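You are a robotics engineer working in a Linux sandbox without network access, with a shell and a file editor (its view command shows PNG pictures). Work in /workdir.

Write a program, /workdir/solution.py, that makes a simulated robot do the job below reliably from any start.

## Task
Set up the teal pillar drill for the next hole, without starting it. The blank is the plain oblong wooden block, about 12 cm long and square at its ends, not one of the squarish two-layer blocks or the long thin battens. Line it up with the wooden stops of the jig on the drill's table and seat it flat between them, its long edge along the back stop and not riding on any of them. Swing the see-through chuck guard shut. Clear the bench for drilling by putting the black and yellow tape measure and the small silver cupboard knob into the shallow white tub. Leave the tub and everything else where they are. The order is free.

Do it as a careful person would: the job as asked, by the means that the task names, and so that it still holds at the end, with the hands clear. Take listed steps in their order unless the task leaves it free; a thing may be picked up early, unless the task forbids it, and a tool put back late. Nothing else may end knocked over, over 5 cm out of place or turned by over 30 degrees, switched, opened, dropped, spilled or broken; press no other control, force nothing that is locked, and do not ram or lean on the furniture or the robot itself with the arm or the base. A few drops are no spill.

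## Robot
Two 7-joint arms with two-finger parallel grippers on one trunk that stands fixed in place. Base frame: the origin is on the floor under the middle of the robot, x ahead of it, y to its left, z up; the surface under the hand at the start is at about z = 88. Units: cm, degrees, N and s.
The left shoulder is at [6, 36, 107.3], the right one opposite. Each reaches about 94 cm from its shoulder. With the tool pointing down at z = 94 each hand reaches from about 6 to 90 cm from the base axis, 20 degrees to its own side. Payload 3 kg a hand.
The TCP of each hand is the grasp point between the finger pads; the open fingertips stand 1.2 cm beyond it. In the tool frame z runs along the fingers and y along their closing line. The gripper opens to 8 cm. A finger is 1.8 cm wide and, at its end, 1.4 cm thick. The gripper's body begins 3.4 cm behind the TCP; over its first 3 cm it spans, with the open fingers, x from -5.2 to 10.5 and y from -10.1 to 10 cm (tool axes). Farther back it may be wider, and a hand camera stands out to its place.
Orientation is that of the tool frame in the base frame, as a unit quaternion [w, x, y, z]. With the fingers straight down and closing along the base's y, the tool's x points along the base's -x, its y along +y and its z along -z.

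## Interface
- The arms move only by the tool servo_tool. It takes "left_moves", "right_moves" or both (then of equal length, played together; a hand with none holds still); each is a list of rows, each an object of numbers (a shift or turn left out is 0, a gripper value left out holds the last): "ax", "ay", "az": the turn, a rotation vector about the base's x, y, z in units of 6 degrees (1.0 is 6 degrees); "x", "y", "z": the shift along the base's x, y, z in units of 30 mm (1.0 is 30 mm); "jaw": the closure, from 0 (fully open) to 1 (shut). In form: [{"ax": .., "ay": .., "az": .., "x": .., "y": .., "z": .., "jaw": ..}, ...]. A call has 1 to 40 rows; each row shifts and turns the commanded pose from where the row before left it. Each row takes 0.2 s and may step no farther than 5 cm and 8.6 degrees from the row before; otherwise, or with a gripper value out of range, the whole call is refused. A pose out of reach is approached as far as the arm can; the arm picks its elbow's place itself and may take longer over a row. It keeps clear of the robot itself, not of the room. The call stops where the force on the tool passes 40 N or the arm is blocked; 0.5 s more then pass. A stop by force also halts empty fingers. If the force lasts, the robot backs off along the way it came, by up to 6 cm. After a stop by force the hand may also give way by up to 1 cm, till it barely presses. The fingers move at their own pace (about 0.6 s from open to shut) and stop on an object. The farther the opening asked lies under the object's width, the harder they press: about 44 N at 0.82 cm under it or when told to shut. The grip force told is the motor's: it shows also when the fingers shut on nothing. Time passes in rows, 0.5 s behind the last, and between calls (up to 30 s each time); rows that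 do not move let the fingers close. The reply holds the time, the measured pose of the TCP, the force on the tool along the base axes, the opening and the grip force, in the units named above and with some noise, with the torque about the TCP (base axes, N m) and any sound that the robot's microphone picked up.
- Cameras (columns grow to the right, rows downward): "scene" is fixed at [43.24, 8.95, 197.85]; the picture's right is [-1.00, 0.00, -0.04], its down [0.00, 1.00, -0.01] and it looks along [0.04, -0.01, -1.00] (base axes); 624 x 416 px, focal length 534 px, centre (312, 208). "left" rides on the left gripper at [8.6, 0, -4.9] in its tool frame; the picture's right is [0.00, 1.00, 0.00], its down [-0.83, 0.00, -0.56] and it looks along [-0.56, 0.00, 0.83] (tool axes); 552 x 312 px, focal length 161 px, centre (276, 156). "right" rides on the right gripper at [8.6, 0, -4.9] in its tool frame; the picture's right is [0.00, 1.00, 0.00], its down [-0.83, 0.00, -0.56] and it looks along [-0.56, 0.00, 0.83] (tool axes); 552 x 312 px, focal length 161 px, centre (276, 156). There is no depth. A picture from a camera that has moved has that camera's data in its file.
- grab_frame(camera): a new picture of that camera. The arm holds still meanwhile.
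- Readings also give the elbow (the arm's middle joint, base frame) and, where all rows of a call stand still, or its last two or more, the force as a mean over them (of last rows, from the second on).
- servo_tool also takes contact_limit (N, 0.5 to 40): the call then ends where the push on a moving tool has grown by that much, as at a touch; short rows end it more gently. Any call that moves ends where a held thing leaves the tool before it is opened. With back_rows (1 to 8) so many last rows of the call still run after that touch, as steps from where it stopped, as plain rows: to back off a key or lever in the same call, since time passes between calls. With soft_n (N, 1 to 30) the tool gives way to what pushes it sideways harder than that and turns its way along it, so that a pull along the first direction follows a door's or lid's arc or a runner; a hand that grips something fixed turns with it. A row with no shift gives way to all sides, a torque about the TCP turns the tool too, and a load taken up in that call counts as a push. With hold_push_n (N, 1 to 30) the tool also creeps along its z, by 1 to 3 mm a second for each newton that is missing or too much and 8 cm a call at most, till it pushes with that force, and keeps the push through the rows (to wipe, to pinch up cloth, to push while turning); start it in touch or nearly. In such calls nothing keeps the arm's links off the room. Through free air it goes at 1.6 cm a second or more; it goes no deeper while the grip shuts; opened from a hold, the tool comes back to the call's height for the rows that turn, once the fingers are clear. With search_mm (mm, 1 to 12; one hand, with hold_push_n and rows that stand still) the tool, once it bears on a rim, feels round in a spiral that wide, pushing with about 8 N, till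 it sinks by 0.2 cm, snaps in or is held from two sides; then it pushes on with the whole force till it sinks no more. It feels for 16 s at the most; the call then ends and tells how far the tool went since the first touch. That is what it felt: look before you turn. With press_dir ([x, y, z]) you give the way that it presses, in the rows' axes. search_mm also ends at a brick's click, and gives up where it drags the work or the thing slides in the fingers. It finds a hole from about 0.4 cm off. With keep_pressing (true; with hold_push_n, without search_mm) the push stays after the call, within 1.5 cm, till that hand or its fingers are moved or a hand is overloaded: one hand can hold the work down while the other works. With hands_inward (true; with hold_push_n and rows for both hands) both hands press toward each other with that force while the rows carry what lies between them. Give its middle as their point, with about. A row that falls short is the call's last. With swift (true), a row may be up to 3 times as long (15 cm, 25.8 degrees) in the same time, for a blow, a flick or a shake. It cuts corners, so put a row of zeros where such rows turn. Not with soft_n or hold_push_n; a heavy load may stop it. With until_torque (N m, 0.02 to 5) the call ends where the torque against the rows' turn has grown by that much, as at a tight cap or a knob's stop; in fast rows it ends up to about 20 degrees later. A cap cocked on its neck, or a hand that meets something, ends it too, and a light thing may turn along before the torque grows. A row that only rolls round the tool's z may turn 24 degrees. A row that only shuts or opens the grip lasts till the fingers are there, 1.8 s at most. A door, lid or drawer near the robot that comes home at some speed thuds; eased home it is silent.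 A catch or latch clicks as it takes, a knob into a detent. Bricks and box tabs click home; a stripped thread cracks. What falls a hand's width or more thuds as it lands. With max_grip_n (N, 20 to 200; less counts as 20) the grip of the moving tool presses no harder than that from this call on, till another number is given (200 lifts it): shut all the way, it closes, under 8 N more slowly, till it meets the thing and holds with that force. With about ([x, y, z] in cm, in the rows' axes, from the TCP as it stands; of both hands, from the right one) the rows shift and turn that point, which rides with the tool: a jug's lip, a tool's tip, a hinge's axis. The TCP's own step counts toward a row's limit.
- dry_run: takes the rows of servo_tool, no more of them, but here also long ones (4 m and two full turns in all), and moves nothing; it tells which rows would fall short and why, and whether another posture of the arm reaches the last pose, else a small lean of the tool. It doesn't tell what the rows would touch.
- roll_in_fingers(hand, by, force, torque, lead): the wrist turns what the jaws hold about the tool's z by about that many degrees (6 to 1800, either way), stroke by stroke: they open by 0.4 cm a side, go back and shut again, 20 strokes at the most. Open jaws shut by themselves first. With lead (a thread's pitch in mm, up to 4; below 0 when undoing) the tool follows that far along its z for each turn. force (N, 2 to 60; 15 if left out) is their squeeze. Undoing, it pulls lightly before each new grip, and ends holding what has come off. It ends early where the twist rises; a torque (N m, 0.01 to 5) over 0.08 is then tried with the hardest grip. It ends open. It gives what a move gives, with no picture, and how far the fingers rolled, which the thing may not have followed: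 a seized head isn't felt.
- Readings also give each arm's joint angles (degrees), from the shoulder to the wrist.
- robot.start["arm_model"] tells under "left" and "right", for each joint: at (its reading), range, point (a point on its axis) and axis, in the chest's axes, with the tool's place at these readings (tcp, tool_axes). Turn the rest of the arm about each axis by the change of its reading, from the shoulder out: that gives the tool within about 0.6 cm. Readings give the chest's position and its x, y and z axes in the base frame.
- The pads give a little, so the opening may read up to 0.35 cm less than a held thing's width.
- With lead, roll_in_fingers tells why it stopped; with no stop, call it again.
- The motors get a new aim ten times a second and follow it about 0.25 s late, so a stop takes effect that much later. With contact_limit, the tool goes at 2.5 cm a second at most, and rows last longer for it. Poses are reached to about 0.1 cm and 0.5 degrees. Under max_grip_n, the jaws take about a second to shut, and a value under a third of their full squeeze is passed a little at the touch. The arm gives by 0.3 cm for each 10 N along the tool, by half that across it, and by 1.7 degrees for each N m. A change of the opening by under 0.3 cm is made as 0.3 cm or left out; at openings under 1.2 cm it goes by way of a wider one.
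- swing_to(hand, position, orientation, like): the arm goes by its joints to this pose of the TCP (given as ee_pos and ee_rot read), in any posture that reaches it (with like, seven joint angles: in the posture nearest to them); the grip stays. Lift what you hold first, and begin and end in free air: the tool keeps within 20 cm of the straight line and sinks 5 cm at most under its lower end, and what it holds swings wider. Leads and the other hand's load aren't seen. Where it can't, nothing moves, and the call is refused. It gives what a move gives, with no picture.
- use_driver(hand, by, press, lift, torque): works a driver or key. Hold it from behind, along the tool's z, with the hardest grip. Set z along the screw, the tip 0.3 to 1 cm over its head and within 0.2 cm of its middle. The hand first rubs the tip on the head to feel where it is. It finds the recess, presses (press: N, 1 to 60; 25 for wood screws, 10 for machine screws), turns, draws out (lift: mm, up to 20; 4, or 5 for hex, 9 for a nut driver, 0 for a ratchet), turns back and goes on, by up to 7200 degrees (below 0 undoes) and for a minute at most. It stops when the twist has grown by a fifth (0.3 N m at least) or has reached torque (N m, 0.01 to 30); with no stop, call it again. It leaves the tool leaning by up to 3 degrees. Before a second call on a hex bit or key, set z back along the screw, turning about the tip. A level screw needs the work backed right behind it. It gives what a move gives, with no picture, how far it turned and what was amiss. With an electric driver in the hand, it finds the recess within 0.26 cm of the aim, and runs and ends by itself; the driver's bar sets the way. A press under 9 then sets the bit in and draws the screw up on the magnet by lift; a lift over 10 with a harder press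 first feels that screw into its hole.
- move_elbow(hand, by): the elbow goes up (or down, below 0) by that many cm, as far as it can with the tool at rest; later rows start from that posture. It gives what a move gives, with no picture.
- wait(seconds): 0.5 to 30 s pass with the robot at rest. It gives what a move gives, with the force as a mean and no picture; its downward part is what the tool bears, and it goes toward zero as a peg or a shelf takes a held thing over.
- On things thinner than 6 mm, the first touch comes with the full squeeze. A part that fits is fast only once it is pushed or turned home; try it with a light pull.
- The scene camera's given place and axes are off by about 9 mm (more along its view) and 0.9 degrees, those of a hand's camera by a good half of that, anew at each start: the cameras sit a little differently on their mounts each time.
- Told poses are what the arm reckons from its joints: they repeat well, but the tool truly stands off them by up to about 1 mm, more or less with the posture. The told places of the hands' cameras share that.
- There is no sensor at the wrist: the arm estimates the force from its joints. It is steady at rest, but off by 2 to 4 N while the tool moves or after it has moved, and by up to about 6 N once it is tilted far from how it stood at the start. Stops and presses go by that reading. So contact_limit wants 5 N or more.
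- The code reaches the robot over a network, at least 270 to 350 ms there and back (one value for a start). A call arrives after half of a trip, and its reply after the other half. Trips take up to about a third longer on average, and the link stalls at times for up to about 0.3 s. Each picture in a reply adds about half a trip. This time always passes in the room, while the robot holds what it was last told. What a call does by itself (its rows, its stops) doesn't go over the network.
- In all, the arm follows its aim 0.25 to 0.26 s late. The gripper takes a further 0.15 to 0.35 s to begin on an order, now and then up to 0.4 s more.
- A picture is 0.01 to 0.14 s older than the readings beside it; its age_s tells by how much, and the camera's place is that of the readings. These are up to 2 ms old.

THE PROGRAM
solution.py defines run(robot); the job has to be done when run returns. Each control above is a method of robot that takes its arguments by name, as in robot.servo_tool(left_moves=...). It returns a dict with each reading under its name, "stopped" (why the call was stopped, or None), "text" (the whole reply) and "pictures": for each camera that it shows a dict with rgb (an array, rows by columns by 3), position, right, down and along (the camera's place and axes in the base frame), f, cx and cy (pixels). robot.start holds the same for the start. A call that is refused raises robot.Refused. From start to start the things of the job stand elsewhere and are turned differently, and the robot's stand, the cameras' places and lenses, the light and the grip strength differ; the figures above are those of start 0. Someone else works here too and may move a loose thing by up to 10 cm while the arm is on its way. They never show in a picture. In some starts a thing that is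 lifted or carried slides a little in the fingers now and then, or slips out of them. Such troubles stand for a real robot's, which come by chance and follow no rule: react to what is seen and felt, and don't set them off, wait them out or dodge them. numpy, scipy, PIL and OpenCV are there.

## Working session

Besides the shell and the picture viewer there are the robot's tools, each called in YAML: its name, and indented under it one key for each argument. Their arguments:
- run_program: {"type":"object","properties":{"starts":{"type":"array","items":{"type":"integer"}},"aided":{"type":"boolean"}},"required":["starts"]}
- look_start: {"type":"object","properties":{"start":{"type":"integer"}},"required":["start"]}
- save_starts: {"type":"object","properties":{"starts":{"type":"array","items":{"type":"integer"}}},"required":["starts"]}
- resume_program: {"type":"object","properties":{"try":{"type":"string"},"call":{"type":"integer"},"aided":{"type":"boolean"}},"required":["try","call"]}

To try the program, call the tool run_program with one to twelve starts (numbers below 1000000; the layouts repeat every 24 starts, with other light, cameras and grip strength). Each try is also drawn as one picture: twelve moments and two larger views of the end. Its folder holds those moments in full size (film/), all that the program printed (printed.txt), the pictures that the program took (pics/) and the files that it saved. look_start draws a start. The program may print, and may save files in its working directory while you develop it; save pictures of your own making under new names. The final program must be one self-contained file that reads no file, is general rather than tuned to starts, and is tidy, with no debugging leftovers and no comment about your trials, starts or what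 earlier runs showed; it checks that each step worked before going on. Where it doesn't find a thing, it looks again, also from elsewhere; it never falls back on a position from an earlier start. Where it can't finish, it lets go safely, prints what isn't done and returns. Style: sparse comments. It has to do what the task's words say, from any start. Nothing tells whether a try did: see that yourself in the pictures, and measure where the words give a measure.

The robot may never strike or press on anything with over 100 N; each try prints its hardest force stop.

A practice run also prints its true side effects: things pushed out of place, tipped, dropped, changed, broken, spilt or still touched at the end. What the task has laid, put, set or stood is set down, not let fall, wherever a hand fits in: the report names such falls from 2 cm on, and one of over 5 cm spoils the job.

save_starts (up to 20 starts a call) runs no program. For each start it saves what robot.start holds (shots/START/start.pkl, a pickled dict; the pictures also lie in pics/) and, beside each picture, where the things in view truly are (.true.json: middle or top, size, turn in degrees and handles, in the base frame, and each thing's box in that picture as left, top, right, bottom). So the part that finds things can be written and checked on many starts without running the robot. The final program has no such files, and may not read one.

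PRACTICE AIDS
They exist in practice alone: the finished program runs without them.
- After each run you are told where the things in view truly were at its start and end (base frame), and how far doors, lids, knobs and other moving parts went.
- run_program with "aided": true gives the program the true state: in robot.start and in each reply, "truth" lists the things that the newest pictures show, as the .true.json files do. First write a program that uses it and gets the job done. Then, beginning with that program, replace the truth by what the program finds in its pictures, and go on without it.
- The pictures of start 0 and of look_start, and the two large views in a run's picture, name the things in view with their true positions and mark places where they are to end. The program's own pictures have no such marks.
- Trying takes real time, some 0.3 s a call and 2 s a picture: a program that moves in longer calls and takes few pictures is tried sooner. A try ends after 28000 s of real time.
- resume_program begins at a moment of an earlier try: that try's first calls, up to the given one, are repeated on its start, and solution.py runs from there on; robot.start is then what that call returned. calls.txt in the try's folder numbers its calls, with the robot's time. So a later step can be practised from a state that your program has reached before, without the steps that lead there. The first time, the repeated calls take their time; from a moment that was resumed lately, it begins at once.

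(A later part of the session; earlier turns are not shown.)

```bash
cd /workdir && cat src/3_paths.py
```

```text
# ---------------------------------------------------------------- tool paths

@dataclass(eq=False)
class Grip:
    """The tool's pose in a thing's frame, the width between the pads and the least that still holds it."""
    cost: float
    pose: np.ndarray
    width: float
    least: float
    inserts: bool = False

    @property
    def opening(self):
        return min(8.0, 1.9 * self.width)

    @property
    def parted(self):
        return min(8.0, self.width + 1.3)


def grips(thing):
    length, width, height = thing.size
    if thing.name == "knob":
        return [Grip((tilt / 20) ** 2, shift(z=0.1 + abs(tilt) / 130) @ aim(0, tilt), width, 0.7)
                for tilt in (0, 15, -15, 30, -25, 42, 50)]
    if thing.name == "tape":
        across = [Grip(abs(tilt) / 25, aim(0, tilt) @ shift(z=min(0, 2.0 - height / 2)), width, width - 1.2)
                  for tilt in (0, 20, -20, 40, -35, 55) if height > 4 or abs(tilt) < 30]
        return across + [Grip(12, shift(z=0.7) @ aim(90, tilt), length, 6.0) for tilt in (20, -20, 40, 55) if height > 4]
    by_the_end = [Grip(cost, shift(-back, 0, 1.0) @ aim(0, tilt), width, 3.9, True)
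                  for cost, back, tilt in ((0, 4.3, 59), (0.3, 4.6, 56), (0.5, 4.0, 62), (1.0, 4.8, 62), (1.5, 4.9, 52))]
    others = (0, 0), (0, 20), (0, -20), (3, 0), (-3, 0), (3, 30), (-3, -25), (4, 45), (3, 48), (-4, -38), (4.4, 70)
    return by_the_end + [Grip(abs(tilt) / 30 + abs(back) / 4, shift(-back, 0, 0.6 + abs(tilt) / 90) @ aim(0, tilt), width, 3.9)
                         for back, tilt in others]


def alike_turns(thing):
    return [turn(z=yaw) for yaw in range(0, 360, 20 if thing.name == "knob" else 180)]


def ways_out(scene, thing):
    """Pairs of shifts that lift a thing clear, each with a cost. On the jig it has to stay under the bit."""
    if scene.near_jig(thing):
        rise = STOP_TOP + 1.2 + thing.size[2] / 2 - thing.middle[2]
        ways = [(0, [(0, 0, rise), (-5, v, rise)]) for v in (-4, 0, 4)]
    else:
        ways = [(0, [(0, 0, 2), (0, 0, 4.5)])]
        ways += [(3, [(u / 3, v / 3, 1.5), (u, v, 4.5)]) for u, v in ((-4, 0), (-3, -4), (-3, 4), (-8, 0))]
    ways = [(cost, np.array([shift(*scene.drill[:3, :3] @ step) for step in steps])) for cost, steps in ways]
    body, solids = thing.spheres(), scene.solids([thing.name])[1:]
    return [(cost, steps) for cost, steps in ways if not cost or clearance(apply(steps @ thing.pose, body[:, :3]), body[:, 3], solids).min() > 0.5]


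def picks(thing, grip, ways=((0, [shift(z=4.5)]),)):
    """Ways to take a thing. It may be met askew, as the closing jaws turn it."""
    hand, (length, width, _), x = hand_spheres(grip.opening), thing.size, grip.pose[0, 3]
    body, holds = replace(thing, pose=np.eye(4)).solids(), [(0, grip.pose)]
    for skew in (10, -10, 20, -20, 30, -30, 38, -38) if thing.name != "knob" else ():
        hold = shift(x) @ turn(z=skew) @ shift(-x) @ grip.pose
        on_sides = abs(x) + width / 2 * np.tan(np.radians(abs(skew))) < length / 2 - 0.25
        if on_sides and clearance(apply(hold, hand[:, :3]), hand[:, 3], body) > 0.05:
            holds.append((abs(skew) / (6 if thing.name == "tape" else 2), hold))
    rolls = (0, 90, 180, 270) if abs(thing.pose[2, 0]) > 0.7 else (0,)
    options, level = [], levelled(thing)
    for roll, alike, (extra, hold) in product(rolls, alike_turns(thing), holds):
        hold = turn(x=roll) @ alike @ hold
        approach = [thing.pose @ hold @ shift(z=-9), thing.pose @ hold]
        options += [Option(grip.cost + extra + cost, [*approach, *(steps @ level @ hold)], grip) for cost, steps in ways]
    return options


def nearest(options, pose):
    """The options, with a cost for how far their paths begin from a pose."""
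    starts = np.array([option.keys[0] for option in options]).reshape(-1, 4, 4)
    turns = np.degrees(np.arccos(np.clip(((starts[:, :3, :3] * pose[:3, :3]).sum(axis=(1, 2)) - 1) / 2, -1, 1)))
    costs = norm(starts[:, :3, 3] - pose[:3, 3], axis=1) / 15 + turns / 45
    return [replace(option, cost=option.cost + cost) for option, cost in zip(options, costs)]


def put_path(tool, rise):
    return [shift(z=rise) @ tool, tool, tool @ shift(z=-7)]


def put_downs(thing, grip, places):
    return [Option(cost, put_path(place @ alike @ grip.pose, 4), 0.0) for cost, place in places for alike in alike_turns(thing)]


def free_places(scene, thing):
    """Poses on the bench with room all round, each with a cost."""
    solids, body = scene.solids([thing.name])[1:], thing.spheres()
    yaws = [0] if thing.name == "knob" else range(0, 180, 20)
    poses = np.array([scene.drill @ shift(x, y, BENCH + thing.size[2] / 2) @ turn(z=yaw)
                      for x, y, yaw in product((-28, -24, -20, -14, -7, 0), range(-42, 34, 4), yaws)])
    points = apply(poses, body[:, :3])
    room = clearance(points, body[:, 3], solids)
    inside = apply(inv(scene.drill), points)[..., 0].min(axis=1) - BENCH_EDGE
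    costs = norm(poses[:, :3, 3] - thing.middle, axis=1) / 25 + 4 / np.maximum(room, 0.1) + 12 / np.maximum(inside, 0.1)
    return [(costs[i], poses[i]) for i in np.argsort(costs) if min(room[i], inside[i]) > 2]


def tub_paths(scene, thing, grip, hand):
    """Ways to stand a thing in the tub, as low as the hand can go, leaving room for the other."""
    tub, body = scene.things["tub"], thing.spheres()
    solids = scene.solids([thing.name])[1:]
    spread = {"knob": (3.4, 2.8, 2.0), "tape": (1.6, 2.2, 0.8, 0, 2.8)}[thing.name]
    options = []
    for yaw in range(0, 360, 20):
        places = [(rank * 0.6, shift(*tub.middle[:2], TUB_FLOOR + thing.size[2] / 2) @ turn(z=yaw + side) @ shift(y=out) @ turn(z=-side))
                  for rank, out in enumerate(spread) for side in range(0, 360 if out else 1, 45)]
        poses = np.array([pose for _, pose in places])
        room, walls = (clearance(apply(poses, body[:, :3]), body[:, 3], group) for group in (solids, tub.solids()))
        drops = np.r_[np.arange(0, 1.5, 0.15), np.arange(1.5, 3.6, 0.5)]
        points = apply(poses @ grip.pose, hand[:, :3]) + (drops[:, None] * [0, 0, 1])[:, None, None]
        fits = clearance(points, hand[:, 3], solids) > 0.3
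        costs = [cost for cost, _ in places] + 2 / np.maximum(room, 0.3) + 8 * np.maximum(0.6 - room, 0)
        for cost, pose, gap, fit in zip(costs, poses, walls, fits.T):
            if gap > 0.6 and fit.any():
                drop = drops[fit.argmax()]
                options.append(Option(cost + 3 * drop + 25 * (drop > 1.6), put_path(shift(z=drop) @ pose @ grip.pose, 8.5 - drop), drop))
    return options


@dataclass
class Insertion:
    """The blank's poses in the drill's frame: from the side it comes, leaning to the front by roll.

    An arm that can't reach so far lays it askew, its near end on the front stop, to be nudged in.
    """
    side: int
    front: float
    roll: float
    askew: float

    def blank(self, x=0.0, y=0.0, z=0.0):
        half, angle = SIZES["blank"][1] / 2, np.radians(self.roll)
        x += half * (np.cos(angle) - np.sin(angle) - 1) + (STOP_TOP - TABLE) / 2 * np.tan(angle)
        z += TABLE + half * (np.cos(angle) + np.sin(angle))
        place = shift(-0.2 - 6 * np.sin(np.radians(self.askew)), -0.2 * self.side) @ turn(z=self.side * self.askew) if self.askew else np.eye(4)
        return place @ shift(x, self.side * y, z) @ turn(y=-self.roll) @ turn(z=-90 * self.side)

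    def entry(self):
        return self.blank(-self.front - 3, 13, 3.2)

    def lookout(self):
        return self.blank(-self.front, 9, 2.4)

    def hover(self):
        return self.blank(z=1.7)

    def end(self):
        return self.blank(z=STOP_TOP - TABLE if self.askew else 0)

    def exit(self):
        return shift(0, 5 * self.side, 3) @ self.end()


def insertions(scene, grip):
    options = []
    for side, front, roll, askew in product((-1, 1), (6, 3, 0), (0, 4, 8, 12), (0, 4, 6, 8, 9.5, 11, 13, 16, 20)):
        way = Insertion(side, front, roll, askew)
        keys = [scene.drill @ pose @ grip.pose for pose in (way.entry(), way.lookout(), way.hover(), way.end(), way.exit(), way.entry())]
        cost = grip.cost + (side > 0) + (6 - front) / 3 + (30 + askew if askew else roll / 1.5)
        options.append(Option(cost, keys, way))
    return options


def fingertips(azimuth, tilt, spin):
    """The shut tool, with the foremost corner of its fingertips at x = 0."""
    tool = aim(azimuth, tilt, spin)
    return shift(-abs(tool[0, :3]) @ [0.9, 1.4, 1.2]) @ tool


def nudges(scene):
    """Fingertip paths that push the blank off the stop it rides on most; their detail is the direction of the push."""
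    blank, half = scene.things["blank"], np.array(SIZES["blank"])[[1, 0, 2]] / 2
    pose = inv(scene.drill) @ blank.pose
    pose = pose @ turn(z=-90 * np.sign(pose[1, 0]))
    if not scene.near_jig(blank) or abs(heading(pose)) > 30 or abs(pose[0, 3]) > 3.4 or abs(pose[1, 3]) > 4:
        return []
    faces = []
    for way in (0, 90, 180, 270):
        inward, along = turn(z=way)[:3, :2].T
        corners = apply(pose, [half * (end * along - inward - [0, 0, 1]) for end in (-1, 1)])
        beyond = -corners @ inward - abs(inward[:2]) @ POCKET
        faces.append(((beyond.mean() if way % 180 else beyond.max()) + 0.25 * corners[:, 2].mean(), way, inward, along, beyond))
    _, way, inward, along, beyond = max(faces, key=lambda face: face[0])
    best = 0 if way % 180 else np.average([-1, 1], weights=np.maximum(beyond, 0) + 0.1)
    options = []
    for part in (0,) if way % 180 else (-0.88, -0.6, -0.25, 0, 0.25, 0.6, 0.88):
        start, end = apply(np.array([pose, np.eye(4)]), [half * (part * along - inward)])[:, 0]
        travel = (end - start) @ inward
        end = start + travel * inward + np.clip((end - start) @ along, -0.4 * abs(travel), 0.4 * abs(travel)) * along
        for azimuth, tilt, spin in product(range(-80, 81, 20), (35, 45, 55, 62, 68, 75), (0, 90, 180, 270)):
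            tool = turn(z=way) @ fingertips(azimuth, tilt, spin)
            for height in (104.7, 105.4, 106.1) if abs(part - best) < 0.9 else ():
                before, after = (scene.drill @ shift(*(point - gap * inward)[:2], height) @ tool for point, gap in ((start, 1.2), (end, 0.5)))
                cost = 8 * abs(part - best) + abs(azimuth) / 60 + height - 104.7
                options.append(Option(cost, [before @ shift(z=-5), before, after], scene.drill[:3, :3] @ inward))
    return options


def guard_pushes(scene, end):
    """Fingertip paths that swing the guard to the end angle, and the guard's angle at each key."""
    angles = np.linspace(scene.guard, end, int(np.ceil((scene.guard - end) / 12)) + 1)
    frames = np.array([guard_frame(scene.drill, angle) for angle in angles])
    pane, knob = shift(-0.3, -8.5, 119.5), shift(-3.7, -12.5, 118.0)
    options = []
    for first, last, tilt, spin in product((-30, 0, 25, 50, 75, 100), (-60, -30, 0, 30, 60, 80), (50, 65, 80), (0, 90, 180, 270)):
        tips = np.array([fingertips(lean, tilt, spin) for lean in np.linspace(first, last, len(angles))])
        cost = (abs(first) + 2 * abs(last)) / 60 + abs(first - last - (scene.guard - end) / 2) / 60
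        for spot in (pane, knob):
            keys = frames @ spot @ tips
            keys = [shift(*(-3 * frames[0, :3, 0])) @ keys[0] @ shift(z=-3), *keys, keys[-1] @ shift(z=-5)]
            options.append(Option(cost + (spot is knob), keys))
    return options, [angles[0], *angles, angles[-1]]


def viewpoints(scene, point, solids):
    """Tool poses from which the hand's camera has a free line of sight to a point."""
    options = []
    for azimuth, tilt, spin, extra in product(range(-90, 91, 30), (10, 25, 40, 55), (0, 180), (0, 8)):
        tool = shift(*point) @ turn(z=heading(scene.drill)) @ aim(azimuth, tilt, spin) @ shift(z=-26 - extra) @ inv(CAMERA)
        sight = np.linspace(point, (tool @ CAMERA)[:3, 3], 30)[5:]
        if clearance(sight, 0.0, solids) > 1.0:
            options.append(Option(abs(azimuth) / 90 + extra / 8 + max(tilt - 35, 0) / 10, [tool, tool]))
    return options
```

```bash
cd /workdir && sed -n 1,330p src/4_sight.py
```

```text
# ---------------------------------------------------------------- pictures

def twist(rows):
    """Poses for rows of a shift and a rotation vector."""
    rows = np.asarray(rows, float)
    poses = np.zeros((*rows.shape[:-1], 4, 4)) + np.eye(4)
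    poses[..., :3, 3] = rows[..., :3]
    poses[..., :3, :3] = Rotation.from_rotvec(rows[..., 3:].reshape(-1, 3), degrees=True).as_matrix().reshape(*rows.shape[:-1], 3, 3)
    return poses


def untwist(pose):
    return np.concatenate(difference(np.eye(4), pose))


def batches(count, size):
    return [slice(first, first + size) for first in range(0, count, size)]


def ramp(values, low, high):
    return np.clip((values - low) / (high - low), 0, 1)


def colour_class(name, image, bench):
    """How much each pixel of a log image looks like a material; bench is the log colour of the bench."""
    red, green, blue = np.moveaxis(image - np.float32(bench), -1, 0)
    light = (red + green + blue) / 3
    pallor = blue - red - 0.5 * np.clip(light, -0.5, 0.1)
    grey, not_teal = ramp(pallor, 0.08, 0.22), ramp(red - green, -0.35, -0.22)
    yellow = ramp(green - blue - 1.5 * (red - green), 0.1, 0.25) * ramp(green - blue, -0.15, 0.0)
    black = ramp(light, -0.2, -0.55) * ramp(np.maximum(pallor, -0.35 * light - 0.25), 0.05, 0.2) * not_teal
    return {"teal": ramp(image[..., 1] - image[..., 0], 0.03, 0.15) * ramp(abs(image[..., 1] - image[..., 2]), 0.35, 0.2),
            "red": ramp(red - green, 0.35, 0.65) * ramp(green - blue, 0.1, -0.1),
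            "yellow": yellow,
            "wood": ramp(pallor, 0.25, 0.1),
            "grey": grey,
            "white": grey * ramp(light, -1.1, -0.6),
            "metal": np.maximum(ramp(light, -0.15, -0.55), grey) * not_teal,
            "tape": np.maximum(black, yellow)}[name]


@dataclass
class Part:
    """A convex part. tone is 1 if it is darker than its surroundings and -1 if lighter; slack is in cm."""
    vertices: list
    slack: float
    tone: int = 0
    creased: bool = False
    wanted: object = None


class Shape:
    """Points on the edges of convex parts, and probes that should show a colour; a probe may add the way it faces."""

    def __init__(self, parts, probes, spacing):
        rows = []
        for part in parts:
            hull = ConvexHull(part.vertices)
            for face, k in product(range(hull.nsimplex), range(3)):
                other = hull.neighbors[face, k]
                a, b = hull.points[np.delete(hull.simplices[face], k)]
                upper, lower = sorted(hull.equations[[face, other], :3], key=lambda normal: -normal[2])
                if other > face and upper @ lower < 0.9999 and (not part.wanted or part.wanted(*(a + b) / 2)):
                    count, tangent = int(np.ceil(norm(b - a) / spacing)), np.cross(upper, lower)
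                    rows += [np.r_[a + (b - a) * (i + 0.5) / count, tangent / norm(tangent), upper, lower,
                                   norm(b - a) / count, part.slack, part.tone, part.creased] for i in range(count)]
        rows = np.array(rows, np.float32)
        self.points, self.tangents, self.normals = rows[:, :3], rows[:, 3:6], rows[:, 6:12].reshape(-1, 2, 3)
        self.lengths, self.slack, self.tone, self.creased = rows[:, 12], rows[:, 13], rows[:, 14].astype(int), rows[:, 15] > 0
        self.probes = {name: np.array(points, np.float32) for name, points in probes.items()}

    def sides(self, eyes):
        """For each eye and point: whether the edge shows, and on which side the part lies."""
        heights = (self.normals * self.points[:, None]).sum(axis=-1)
        first, second = (eyes @ self.normals[:, k].T > heights[:, k] for k in (0, 1))
        return (first ^ second) | (first & self.creased), first


class View:
    COARSE = 3

    def __init__(self, camera, picture, robot):
        self.camera, self.robot = camera, robot
        self.told = shift(*picture["position"])
        self.told[:3, :3] = Rotation.from_matrix(np.transpose([picture[axis] for axis in ("right", "down", "along")])).as_matrix()
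        self.pose = self.told
        self.focal, self.centre = float(picture["f"]), np.array([picture["cx"], picture["cy"]], np.float32) - 0.5
        self.rgb = cv2.GaussianBlur(picture["rgb"].astype(np.float32), (0, 0), 0.6)
        self.image = np.log(self.rgb + 12)
        self.bench = np.log([200, 165, 115])
        self.height, self.width = self.rgb.shape[:2]
        grid = np.stack(np.meshgrid(*(np.arange(1, size + 1, self.COARSE) for size in (self.width, self.height))), axis=-1)
        self.rays = np.dstack([(grid - self.centre) / self.focal, np.ones(grid.shape[:2])]).astype(np.float32)
        self.cover = np.full(grid.shape[:2], 999, np.float32)
        self.maps = {}

    def box_depths(self, frame, boxes):
        eye = inv(frame) @ self.pose
        steps = 1 / (np.moveaxis(self.rays @ eye[:3, :3].T.astype(np.float32), -1, 0) + 1e-7)
        depths = np.full(steps.shape[1:], 999, np.float32)
        for box in boxes:
            low, high = (np.reshape(box[:6], (3, 2)).T - eye[:3, 3]).astype(np.float32)[..., None, None] * steps
            enter, leave = np.minimum(low, high).max(axis=0), np.maximum(low, high).min(axis=0)
            np.minimum(depths, enter, out=depths, where=(0 < enter) & (enter < leave))
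        return depths

    def sphere_depths(self, centres, radii):
        lengths = norm(self.rays, axis=-1)
        depths = np.full(lengths.shape, 999, np.float32)
        for centre, radius in zip(apply(inv(self.pose), centres).astype(np.float32), radii):
            if centre[2] > -radius and norm(centre) > radius + 1.5:
                along = self.rays @ centre / lengths
                inside = float(radius ** 2 - centre @ centre) + along ** 2
                np.minimum(depths, (along - np.sqrt(np.maximum(inside, 0))) / lengths, out=depths, where=(inside > 0) & (along > 0))
        return depths

    def edge_maps(self):
        """Sharp edges: of any kind for 8 directions, then only those that get lighter that way for 16."""
        channels = self.image @ np.float32([[0.33, 0.9, 0.5], [0.33, 0, -1], [0.33, -0.9, 0.5]])
        across, down = (cv2.Sobel(channels, -1, *order, scale=1 / 8) for order in ((1, 0), (0, 1)))
        maps = np.zeros((3, 8, self.height, self.width), np.uint8)
        for first in range(4):
            angles = np.float32(np.array([first, first + 4]) * np.pi / 8)
            slopes = [across * np.cos(angle) + down * np.sin(angle) for angle in angles]
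            strengths = [np.sqrt(np.einsum("...k,...k", slope, slope)) for slope in slopes]
            for k, slope, strength, sideways in zip((first, first + 4), slopes, strengths, strengths[::-1]):
                peaks = np.maximum(strength - 0.6 * sideways - cv2.GaussianBlur(strength, (0, 0), 2.5), 0)
                faint, bold = 255 * peaks / (peaks + 0.012), 255 * peaks / (peaks + 0.025)
                maps[:, k] = faint, bold * (slope[..., 0] > 0), bold * (slope[..., 0] < 0)
        return maps.reshape(24, self.height, self.width)

    def layers(self, name):
        """The edge maps or a colour's map, widened in steps for the coarse stages of a search."""
        if name not in self.maps:
            maps = self.edge_maps() if name == "edges" else np.uint8(255 * colour_class(name, self.image, self.bench))[None]
            self.maps[name] = np.zeros((5, *maps.shape), np.uint8)
            for (level, size), k in product(enumerate((1, 3, 5, 9, 15)), range(len(maps))):
                self.maps[name][level, k] = cv2.dilate(maps[k], cv2.getStructuringElement(cv2.MORPH_ELLIPSE, (size, size)))
        return self.maps[name]

    def locate(self, points, depth_slack):
        """Pixels of points in the camera's frame, and whether nothing hides them."""
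        depth = np.maximum(points[..., 2], 0.1)
        pixels = points[..., :2] * (self.focal / depth)[..., None] + self.centre
        x, y = (np.clip(pixels[..., k] + 0.5, 0, size - 1).astype(np.int32) for k, size in enumerate((self.width, self.height)))
        inside = (x > 1) & (y > 1) & (x < self.width - 2) & (y < self.height - 2) & (depth > 2)
        return pixels, x, y, inside & (depth < self.cover[y // self.COARSE, x // self.COARSE] + depth_slack)

    def levels(self, points, tolerance):
        return np.searchsorted([0.7, 1.6, 3.0, 5.5], tolerance * self.focal / np.maximum(points[..., 2], 0.1))

    def match_colours(self, shape, relative, tolerance):
        """For each colour and pose: the sum of the probes' agreement, and the number that can be seen."""
        for name, probes in shape.probes.items():
            points = apply(relative, probes[:, :3]).astype(np.float32)
            _, x, y, visible = self.locate(points, 1.0)
            if probes.shape[1] > 3:
                visible &= (probes[:, 3:] @ relative[:, :3, :3].transpose(0, 2, 1) * points).sum(axis=-1) < -0.35 * norm(points, axis=-1)
            yield (self.layers(name)[self.levels(points, tolerance), 0, y, x] * visible).sum(axis=1) / 255, visible.sum(axis=1)

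    def edges(self, shape, relative):
        """A shape's edge points in the camera's frame, their outward directions in the picture, and which of them show."""
        rotations = relative[:, :3, :3].transpose(0, 2, 1).astype(np.float32)
        origins = relative[:, None, :3, 3].astype(np.float32)
        points, tangents = shape.points @ rotations + origins, shape.tangents @ rotations
        shown, side = shape.sides(-(rotations @ origins.transpose(0, 2, 1))[..., 0])
        depth = np.maximum(points[..., 2:], 0.1)
        along = (tangents[..., :2] - points[..., :2] * tangents[..., 2:] / depth) * self.focal / depth
        return points, along[..., ::-1] * np.float32([1, -1]) * np.where(side, -1, 1).astype(np.float32)[..., None], shown

    def match(self, shape, poses, tolerance):
        """Per pose: how well the picture agrees with the shape (0 to 1), and how much of it can be seen."""
        relative = inv(self.pose) @ poses
        points, normals, shown = self.edges(shape, relative)
        _, x, y, visible = self.locate(points, 1.0)
        direction = (np.round(np.arctan2(normals[..., 1], normals[..., 0]) * (8 / np.pi)).astype(np.int32) + 8 * (shape.tone < 0)) % 16
        layer = np.where(shape.tone == 0, direction % 8, direction + 8)
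        values = self.layers("edges")[self.levels(points, np.hypot(tolerance, shape.slack)), layer, y, x]
        weights = shown * np.minimum(np.hypot(normals[..., 0], normals[..., 1]), 6) * shape.lengths
        seen = (weights * visible).sum(axis=1)
        agreement = (values * weights * visible).sum(axis=1) / 255 / (seen + 1e-6)
        for total, count in self.match_colours(shape, relative, tolerance * 0.7):
            agreement *= (total + 0.45) / (count + 0.6)
        return agreement, (seen / (weights.sum(axis=1) + 1e-6)) ** 1.5 * np.sqrt(seen / (seen + 60))

    def fit(self, shape, pose, covariance, step=None):
        """Move a shape's edges onto those in the picture: the twist in its frame, its covariance and the share that fits."""
        step = np.zeros(6) if step is None else step
        prior, information = inv(covariance), np.zeros((6, 6))
        for radius in (4, 3, 2.5, 2, 1.5):
            relative = inv(self.pose) @ pose @ twist(step + 0.01 * np.eye(7, 6, -1))
            points, normals, shown = self.edges(shape, relative)
            pixels, _, _, visible = self.locate(points.astype(float), 0.8)
            use = shown[0] & visible[0] & (norm(normals[0], axis=1) > 0.3)
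            if use.sum() < 8:
                return np.zeros(6), covariance, 0.0
            pixels, normals = pixels[:, use], normals[0, use] / norm(normals[0, use], axis=1, keepdims=True)
            offsets, found = self.nearest_edges(pixels[0], normals, shape.tone[use], radius)
            slopes = ((pixels[1:] - pixels[0]) * normals).sum(axis=-1).T / 0.01
            noise = np.hypot(0.4, shape.slack[use] * self.focal / points[0, use, 2])
            change = np.zeros(6)
            for _ in range(4):
                errors = (offsets - slopes @ change) / np.maximum(noise, radius / 4)
                weights = found / (1 + errors ** 2) / (3 * noise) ** 2
                information = slopes.T * weights @ slopes
                change = np.linalg.solve(information + prior, slopes.T * weights @ offsets - prior @ step)
            step = step + change
        return step, inv(information + prior), (found & (abs(errors) < 2)).mean()

    def nearest_edges(self, pixels, normals, tones, radius):
        """How far along each normal the picture has an edge, and whether it has one."""
        stations = np.arange(-radius - 1, radius + 1.1, 0.25)
        spots = (pixels[:, None, None] + normals[:, None, None] * stations[:, None, None]
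                 + normals[:, None, None, ::-1] * [1, -1] * np.arange(-1.5, 2)[:, None])
        profile = np.stack([map_coordinates(self.rgb[..., k], [spots[..., 1], spots[..., 0]], order=1, mode="nearest") for k in range(3)], axis=-1).mean(axis=2)
        change = profile[:, 6:] - profile[:, :-6]
        slope = norm(change, axis=-1) / (profile.mean(axis=(1, 2))[:, None] + 30) * (change.sum(axis=-1) * tones[:, None] >= 0)
        before, here, after, stations = slope[:, :-2], slope[:, 1:-1], slope[:, 2:], stations[4:-4]
        merit = (here >= before) * (here > after) * (here > 0.035) * np.sqrt(here) * np.exp(-(stations / radius) ** 2)
        best = np.arange(len(pixels)), merit.argmax(axis=1)
        return stations[best[1]] + 0.125 * (before - after)[best] / np.minimum((before + after - 2 * here)[best], -1e-6), merit[best] > 0


# ---------------------------------------------------------------- shapes

def cuboid(x0, x1, y0, y1, z0, z1):
    return list(product((x0, x1), (y0, y1), (z0, z1)))


def lathe(rings, count):
    return [(radius * np.cos(angle), radius * np.sin(angle), z) for radius, z in rings for angle in np.arange(count) * 2 * np.pi / count]


def drill_shape():
    """The jig, the table, the base and the bench's edge, from the middle of the jig."""
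    (x, y), top, bench = np.add(POCKET, 0.05), STOP_TOP - TABLE, BENCH - TABLE
    far_x, far_y = np.add(POCKET, STOP_WIDTH - 0.04)
    stops = ((x, far_x, -y, y), (-far_x, -x, -y, y), (-x, x, y, far_y), (-x, x, -far_y, -y))
    base = cuboid(-13.9, 22, -12.8, 12.8, bench + 0.5, bench + 3.0) + cuboid(-13.4, 22, -12.2, 12.2, bench, bench + 3.7)
    parts = [Part(cuboid(-far_x, far_x, -far_y, far_y, 0, top), 0.03, -1, True, lambda u, v, z: z > 1),
             *(Part(cuboid(*box, 0, top), 0.03, -1, True, lambda u, v, z: z > 1 and abs(u) < x + 0.1 and abs(v) < y + 0.1) for box in stops),
             Part(cuboid(-11.85, 12.6, -10.85, 10.85, -2.5, -0.1), 0.1, 0, False, lambda u, v, z: abs(z + 1.25) > 1 and u < 10),
             Part(base, 0.2, 1, False, lambda u, v, z: u < 10 and (abs(v) < 1 or u > 0)),
             Part(cuboid(BENCH_EDGE, 30, -60, 40, bench - 4, bench), 0.1, 0, True, lambda u, v, z: z > bench - 1 and u < -30)]
    probes = {"teal": [(-13, v, bench + 3) for v in (-8, -3, 3, 8)] + [(u, v, bench + 2.5) for u in (-9, -2, 5) for v in (-11.8, 11.8)],
              "wood": [(u, v, top) for u in (-3, 3) for v in (-6, -2, 2, 6)] + [(u, v, top) for u in (-1.5, 0, 1.5) for v in (-6.8, 6.8)],
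              "grey": [(u, v, 0) for u in (-9, -6, 0, 6) for v in (-9, -3, 3, 9)]}
    return Shape(parts, probes, 1.0)


STANCES = {"blank": [(SIZES["blank"], 0, range(0, 180, 12)), (SIZES["blank"], 90, range(0, 90, 22))],
           "tape": [(SIZES["tape"], 0, range(0, 360, 20)), ((7.0, 6.7, 3.2), 0, range(0, 360, 30))],
           "knob": [(SIZES["knob"], 0, [0]), ((3.2, 3.4, 3.2), 0, range(0, 360, 30))], "tub": [(SIZES["tub"], 0, [0])]}
DRILL_LANDMARKS = {
    "teal": [(-13, v, 90.5) for v in (-10, -5, 0, 5, 10)] + [(u, v, 90) for u in (-7, 0, 7) for v in (-11.6, 11.6)]
            + [(u, v, 131) for u in (-3, 8) for v in (-6, 6)],
    "yellow": [(-8.5, v, 136.5) for v in (-3.5, 0, 3.5)] + [(u, 7.5, 125) for u in (-10, -13.5, -17, -20.5)],
    "red": [(-4, -13.3, 147), (-5, -14, 146), (-3, -12.5, 148), (-9.3, -2.2, 133.2)],
}


def blank_shape(spacing):
    return Shape([Part(cuboid(-6, 6, -2.2, 2.2, -2.2, 2.2), 0.02, 0, True)], {"wood": cuboid(-4.5, 4.5, -1, 1, -1, 1)}, spacing)


@cache
def thing_shape(name, size):
    if name == "blank":
        return blank_shape(1.3)
    if name == "tape":
        stance = turn(x=90 * (size == SIZES[name]))[:3, :3].T
        body = [point for point in lathe([(3.45, -1.48), (3.45, 1.48)], 14) if point[1] > -0.1] + cuboid(-3.4, 3.4, -3.25, 0, -1.45, 1.45)
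        band = [(3.2 * x, 3.2 * y, 0, x, y, 0) for x, y, _ in lathe([(1, 0)], 16)[:9]]
        discs = [(x, y, 1.5 * side, 0, 0, side) for x in (-2.1, 2.1) for y in (-0.6, 0.9) for side in (-1, 1)]
        button = [(2.1, 2.8, z, 0.5, 0.85, 0) for z in (-0.3, 0.3)]
        both = block_diag(stance, stance)
        return Shape([Part(body @ stance, 0.12, 1)], {"tape": (band + discs) @ both, "yellow": (button + discs) @ both}, 1.6)
    if name == "knob":
        stance = np.eye(4) if size == SIZES[name] else shift(z=-0.25) @ turn(y=112)
        head = lathe([(0.95, -1.35), (1.55, -1.05), (1.72, -0.65), (1.2, -0.1), (0.5, 0.2)], 12)
        head, foot, spots = (apply(stance, points) for points in (head, lathe([(0.9, 1.2), (0.9, 1.35)], 8), lathe([(1.2, -0.6)], 6)))
        return Shape([Part(head, 0.08, 1), Part(foot, 0.08)], {"metal": spots}, 2.0)
    outline = lathe([(6.9, -2.8), (7.72, 2.8)], 24)
    return Shape([Part(outline, 0.1, 0, False, lambda x, y, z: z < 2), Part(outline, 0.1, 0, True, lambda x, y, z: z > 2)],
                 {"white": lathe([(6.0, 2.0), (5.5, -0.5)], 8)}, 3.0)


def guard_shape():
    bar = Part(cuboid(-0.5, 0.4, -14.85, 0.0, 124.1, 126.0), 0.1)
    return Shape([bar], {"yellow": [(0.0, y, 125.0) for y in np.linspace(-14, -2, 9)]}, 1.5)


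# ---------------------------------------------------------------- seeing

@dataclass
class Sighting:
    """A thing's place, how well the pictures agree with it, how much of it they show, and the merit of both."""
    thing: Thing
    agreement: float
    weight: float
    merit: float


def evidence(shape, views, poses, tolerance):
    """Agreement, weight and merit for each pose."""
    support, weight = np.zeros((2, len(poses)))
    for view, batch in product(views, batches(len(poses), 50000 // len(shape.points))):
        agreement, share = view.match(shape, poses[batch], tolerance)
        support[batch] += share * agreement
        weight[batch] += share
    return support / (weight + 1e-6), weight, support / (weight + 0.35)


def climb(rate, poses, spread, tolerance, random, keep=24, settle=lambda poses: poses):
    """Scatter the best poses ever more narrowly; spread maps unit noise to a twist in their own frame."""
    scale = 1.0
    while True:
        poses = poses[np.argsort(-rate(poses, tolerance * scale))[:keep]]
        if tolerance * scale < 0.06:
            return poses[0]
        scatter = twist(random.normal(size=(len(poses), 14, 6)) @ spread.T * scale * (np.arange(14) > 0)[:, None])
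        poses = settle((poses[:, None] @ scatter).reshape(-1, 4, 4))
        scale, keep = scale * 0.72, max(16, keep // 2)


class Sight:
    """Keeps the scene up to date, and learns from the drill's edges how the cameras really sit."""
    CAMERAS = ("right", "left", "scene")
    DOUBTS = np.r_[[0.35] * 3, [0.4] * 3, [0.35] * 3, [0.4] * 3, 0.7, 0.7, 1.3, [0.7] * 3, 2.5, 2.5, 4]
```

```bash
cd /workdir && sed -n 331,600p src/4_sight.py
```

```text
    def __init__(self, robot, scene, arms):
        self.robot, self.scene, self.arms = robot, scene, arms
        self.random = np.random.default_rng(0)
        self.shapes = {"drill": drill_shape(), "guard": guard_shape(), "blank": blank_shape(0.5)}
        self.convincing = {"tub": 0.33, "blank": 0.44, "tape": 0.31, "knob": 0.39}
        self.state, self.covariance, self.fitted, self.views = np.zeros(21), None, set(), []

    def view(self, camera, picture=None):
        picture = picture or self.robot.grab_frame(camera=camera)["pictures"][camera]
        centres, radii = zip(*(arm.spheres(arm.joints[None], hand_spheres(arm.opening)) for arm in self.arms))
        return View(camera, picture, (np.concatenate(centres, axis=1)[0], np.concatenate(radii) + 0.35))

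    def poses(self, view, state):
        """The camera's and the drill's pose in a state of three mounting errors and the drill's place."""
        first = 6 * self.CAMERAS.index(view.camera)
        return view.told @ twist(state[first:first + 6]), shift(*state[18:20]) @ turn(z=state[20])

    def find_drill(self, pictures):
        """Place the drill by its colours, then by its edges; tells whether it was found."""
        views = [self.view(camera, pictures.get(camera)) for camera in self.CAMERAS[::-1]]
        grid = np.array(list(product(np.arange(10, 125, 2.5), np.arange(-110, 110, 2.5), range(-90, 91, 6))))
        bearing = np.degrees(np.arctan2(grid[:, 1], grid[:, 0]))
        grid = grid[(abs(bearing - grid[:, 2]) < 70) & (abs(np.hypot(grid[:, 0], grid[:, 1]) - 90) < 45)]
        landmarks = SimpleNamespace(probes={name: np.array(points) for name, points in DRILL_LANDMARKS.items()})

        def rate(poses, tolerance):
            merit = np.zeros(len(poses))
            for view, batch in product(views, batches(len(poses), 4000)):
                for total, _ in view.match_colours(landmarks, inv(view.pose) @ poses[batch], 0.8 + tolerance / 2):
                    merit[batch] += total
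            return merit

        poses = twist(np.c_[grid[:, :2], np.zeros((len(grid), 3)), grid[:, 2]])
        best = climb(rate, poses, np.diag([1.2, 1.2, 0, 0, 0, 3]), 2.0, self.random, keep=100)
        self.report = rate(best[None], 0)[0]
        if rate(best[None], 0)[0] < 18:
            return False
        self.state[18:] = *best[:2, 3], heading(best)
        self.scene.drill = best
        self.recalibrate(views)
        return True

    def shade(self, views, without=(), claimed=False):
        """Mark what the robot, the fixtures and the other things hide; with claimed, also what lies before those things."""
        things = [*self.scene.things.values(), *(arm.held() for arm in self.arms if arm.load)]
        for view in views:
            depths = [view.fixed]
            for thing in things:
                if thing.name == "tub" and "tub" not in without:
                    depths.append(view.sphere_depths(apply(thing.pose, lathe([(7.4, 2.2), (7.3, 1.0), (7.2, -0.6)], 36)), [0.8] * 108))
                elif thing.name not in without:
                    depth = view.box_depths(thing.pose, [np.outer(thing.size, [-0.53, 0.53]).ravel()])
                    depths.append(depth * (depth == 999) if claimed and thing.name not in self.scene.lost else depth)
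            if "guard" not in without:
                depths.append(view.box_depths(guard_frame(self.scene.drill, self.scene.guard), GUARD_BOXES))
            view.cover = np.min(depths, axis=0)

    def prepare(self, view, pose):
        view.pose, drill = pose, self.scene.drill
        body = view.sphere_depths(*view.robot)
        view.fixed = np.minimum(body, cv2.dilate(view.box_depths(drill, [BENCH_BOX, *DRILL_BOXES.values(), *stop_boxes()]), np.ones((3, 3))))
        self.shade([view])
        spots = apply(inv(view.pose) @ drill, list(product(np.arange(-31, 20, 2), np.arange(-60, 38, 2), [BENCH])))
        _, x, y, visible = view.locate(spots, 1.0)
        visible &= view.rgb[y, x, 1] < 235
        if visible.sum() > 20:
            view.bench = np.median(view.image[y[visible], x[visible]], axis=0)

    def best_fit(self, view, shape, pose, covariance):
        """Like View.fit, but from several starts if the pose is in doubt."""
        def rate(poses, tolerance):
            return evidence(shape, [view], poses, tolerance)[2]

        spread, doubt = np.linalg.cholesky(covariance), np.sqrt(np.diag(covariance)[:3].max())
        starts = [pose]
        for _ in range(int(np.clip(doubt * 4 + 0.4, 0, 4))):
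            guesses = pose @ twist(self.random.normal(size=(int(1500 * max(doubt, 1)), 6)) @ spread.T * 1.2)
            starts.append(climb(rate, guesses, spread * 0.35, min(doubt * 0.6, 0.6), self.random, 50))
        fits = [view.fit(shape, pose, covariance, untwist(inv(pose) @ start)) for start in starts]
        return max(fits, key=lambda fit: rate((pose @ twist(fit[0]))[None], 0)[0] - 0.002 * fit[0] @ inv(covariance) @ fit[0])

    def align(self, view, doubt):
        """A Kalman update from the drill's edges, with this much new doubt about the camera's mount."""
        pose, own = self.scene.drill @ shift(z=TABLE), np.arange(21) // 6 == self.CAMERAS.index(view.camera)

        def apparent(state):
            camera, drill = self.poses(view, state)
            return untwist(inv(pose) @ view.pose @ inv(camera) @ drill @ shift(z=TABLE))

        covariance = self.covariance + np.diag(own * doubt * self.DOUBTS) ** 2
        slopes = np.transpose([apparent(self.state + step) for step in 0.01 * np.eye(21)]) / 0.01
        before = slopes @ (covariance + np.diag(own * np.resize([0.1] * 3 + [0.15] * 3, 21)) ** 2) @ slopes.T + 0.05 ** 2 * np.eye(6)
        step, after, share = self.best_fit(view, self.shapes["drill"], pose, before)
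        gain = covariance @ slopes.T @ inv(before)
        view.report = share, step @ inv(before) @ step, step, np.sqrt(np.diag(after))
        return SimpleNamespace(share=share * (step @ inv(before) @ step < 30), state=self.state + gain @ step,
                               covariance=covariance - gain @ (before - after) @ gain.T,
                               camera=shift(z=TABLE) @ inv(pose @ twist(step)) @ view.pose)

    def calibrate(self, view):
        """Learn from a picture, doubting its camera anew if it fits badly. The fixed camera has only one thing to tell."""
        self.prepare(view, self.poses(view, self.state)[0])
        fit = self.align(view, 0.1)
        if fit.share < 0.8 and evidence(self.shapes["drill"], [view], (self.scene.drill @ shift(z=TABLE))[None], 0)[1] > 0.3:
            second = self.align(view, 1.0)
            if second.share > max(fit.share + 0.15, 0.88):
                fit = second
                self.fitted.discard(view.camera)
        if fit.share > 0.75 and not (view.camera == "scene" and "scene" in self.fitted):
            self.state, self.covariance = fit.state, fit.covariance
            self.scene.shift_to(self.poses(view, self.state)[1])
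            self.fitted.add(view.camera)
            self.prepare(view, self.scene.drill @ fit.camera)
        return fit.share > 0.75

    def recalibrate(self, views):
        """Start afresh from these views, the clearest first."""
        self.state[:18], self.covariance, self.fitted, self.views = 0, np.diag(self.DOUBTS ** 2), set(), views
        fitted = []
        for view in views * 2:
            if view not in fitted and self.calibrate(view):
                fitted.append(view)
            view.maps.clear()

    def locate(self, thing, views, poses, tolerance, keep=24, leaning=0):
        """The best place near any of these poses. A thing that has a pose stays there unless the pictures move it."""
        shape = thing_shape(thing.name, thing.size)
        turning = 0 if thing.name == "tub" or thing.size == SIZES["knob"] else 9
        spread = block_diag(*[poses[0, :3, :3].T] * 2) * [1, 1, 0, leaning, leaning, turning] * tolerance * 0.6
        known = thing.pose is not None
        inertia = known and 0.02 / np.clip(evidence(shape, views, poses[:1], 0)[1], 0.3, 1) ** 2

        def rate(poses, tolerance):
            merit = evidence(shape, views, poses, tolerance)[2]
            if not known:
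                return merit
            return merit - inertia * norm(apply(poses, thing.corners()) - apply(thing.pose, thing.corners()), axis=-1).mean(axis=1)

        def settle(poses):
            return np.concatenate([self.scene.settle(thing, poses[batch]) for batch in batches(len(poses), 3000)])

        best = climb(rate, settle(poses), spread, tolerance, self.random, keep, settle)
        return Sighting(replace(thing, pose=best), *(value[0] for value in evidence(shape, views, best[None], 0.16)))

    def scan(self, name, views):
        """Look for a thing all over the bench, in each way that it can lie."""
        spots = np.array(list(product(np.arange(BENCH_EDGE + 0.5, 24), np.arange(-62, 38), [BENCH + 1])))
        if name != "tub":
            boxes = [*NEIGHBOUR_BOXES, (9, 33, -14, 14, 0, 200) if name == "blank" else DRILL_BOXES["base"]]
            clutter = [prism(np.eye(4), *box) for box in boxes]
            spots = spots[(sphere_gaps(spots, 0, clutter) > 0) | self.scene.over_tub(apply(self.scene.drill, spots))]
        spots = apply(self.scene.drill, spots)
        tops = self.scene.settle(Thing(name, None, SIZES[name]), twist(np.c_[spots, 0 * spots]))[:, :3, 3]
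        spots = spots[np.any([view.locate(apply(inv(view.pose), tops), 6.0)[3] for view in views], axis=0)]
        sightings = []
        self.shade(views, [name], claimed=name != "tub")
        for rank, (size, stance, yaws) in enumerate(STANCES[name] if len(spots) else []):
            poses = twist(np.c_[spots, 0 * spots])[:, None] @ [turn(z=yaw) @ turn(y=stance) for yaw in yaws]
            sighting = self.locate(Thing(name, None, size), views, poses.reshape(-1, 4, 4), 0.7, keep=400)
            sightings.append(replace(sighting, merit=sighting.merit - 0.04 * rank))
        self.shade(views, [name])
        return sightings

    def judge_blank(self, sighting, views):
        """From close by: whether the blank is rather propped up on something, or lies in the jig."""
        thing, best = sighting.thing, sighting
        if sighting.agreement < 0.7:
            leaning = self.locate(thing, views, np.array([thing.pose] * 24), 1.2, leaning=9)
            body = thing.spheres()
            propped = clearance(apply(leaning.thing.pose, body[:, :3]), body[:, 3], self.scene.solids(["blank"])[1:]) < 0.6
            if propped and leaning.merit > max(self.convincing["blank"], best.merit + 0.06):
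                best = leaning
        if self.scene.near_jig(thing):
            pose = self.scene.drill @ shift(z=TABLE + thing.size[2] / 2) @ turn(z=90)
            seated = self.locate(replace(thing, pose=pose), views, pose[None], 0.2)
            if seated.merit > best.merit - (0.12 if self.scene.seated() else 0.02):
                best = seated
        return best

    def follow(self, name, views):
        """Bring one thing up to date, or mark it as lost. How the blank lies in the jig shows only from close above."""
        def close(thing):
            return [view for view in views if norm(view.pose[:3, 3] - thing.middle) < 42]

        def track(views):
            slides = [shift(x) for x in ((0, -1.5, 1.5, -3, 3) if name == "blank" and not self.scene.seated() else (0,))]
            return self.locate(replace(thing, pose=levelled(thing)), views, levelled(thing) @ slides, 0.6)

        self.shade(views, [name])
        thing, near = self.scene.things.get(name), None
        if thing and self.scene.near_jig(thing):
            views = [view for view in views if view.pose[2, 3] > STOP_TOP + 6]
        if not views:
            return
        if thing:
            near = track(close(thing))
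            if near.weight < 0.45 and not (name == "blank" and self.scene.seated()):
                near = track(views)
                if norm(near.thing.middle - thing.middle) < 1 and name not in self.scene.lost and not close(thing):
                    near.thing = thing
            if near.weight < 0.25 and name not in self.scene.lost:
                return
        best = near if near and near.weight >= 0.25 else None
        if not best or best.agreement < (0.75 if name in self.scene.lost else 0.55):
            for rival in self.scan(name, views):
                far = name not in self.scene.lost and norm(rival.thing.middle - thing.middle) > 13
                if rival.merit > max(self.convincing[name], best.merit + 0.04 + 0.1 * far if best else 0):
                    best = rival
        if best and name == "blank" and close(best.thing):
            best = self.judge_blank(best, close(best.thing))
        self.reports[name] = near, best
        if best and best.agreement > 0.3:
            self.scene.things[name] = best.thing
            if close(best.thing) or not self.scene.near_jig(best.thing):
                self.scene.lost.discard(name)
            else:
                self.scene.lost.add(name)
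        elif near and near.weight >= 0.45:
            self.scene.lost.add(name)

    def follow_guard(self, views):
        self.shade(views, ["guard"])
        angles = np.r_[self.scene.guard, np.arange(0, 101)]
        agreement, weight, _ = evidence(self.shapes["guard"], views, np.array([guard_frame(self.scene.drill, angle) for angle in angles]), 0.16)
        merit = (agreement - 0.2) * weight / (weight + 0.35) - 0.001 * abs(angles - self.scene.guard)
        self.reports["guard"] = angles[merit.argmax()], merit.max(), merit[0], weight[0]
        if merit.max() > merit[0] + 0.04 and abs(angles[merit.argmax()] - angles[0]) > 6:
            self.scene.guard = angles[merit.argmax()]

    def look(self, *cameras):
        """Take pictures and bring the scene up to date."""
        views = self.views = [self.view(camera) for camera in cameras]
        self.reports = {}
        for view in views:
            self.calibrate(view)
        self.follow_guard(views)
        held = [arm.load.name for arm in self.arms if arm.load]
        for name in self.convincing:
            if name not in held:
                self.follow(name, views)
        for view in views:
            view.maps.clear()

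    def blank_in_hand(self, arm):
        """The tool's pose in the frame of the blank that it holds, which can slide and pivot between the pads."""
        view = self.view(arm.side)
        self.calibrate(view)
        self.shade([view], ["blank"])
        axes, pivot = arm.grip.pose[:3, :3], arm.grip.pose[:3, 3]
        spread = np.block([[axes, np.radians(np.cross(pivot, axes.T).T)], [0 * axes, axes]]) * [0.7, 0.25, 0.7, 0.6, 5, 0.6]
        step, share = np.zeros(6), 0.53
        for scale in ([0.4, 1, 0.25, 1, 0.1, 1], 1, [2.2, 1, 2.2, 1, 3, 1], [2.2, 1, 2.2, 4, 1, 4]):
            if share < 0.93:
                fit = self.best_fit(view, self.shapes["blank"], arm.held().pose, spread * scale @ (spread * scale).T)
                step, _, share = fit if fit[2] > share + 0.07 else (step, None, share)
        self.reports = {"hand": (share, step)}
        return inv(twist(step)) @ arm.grip.pose
```

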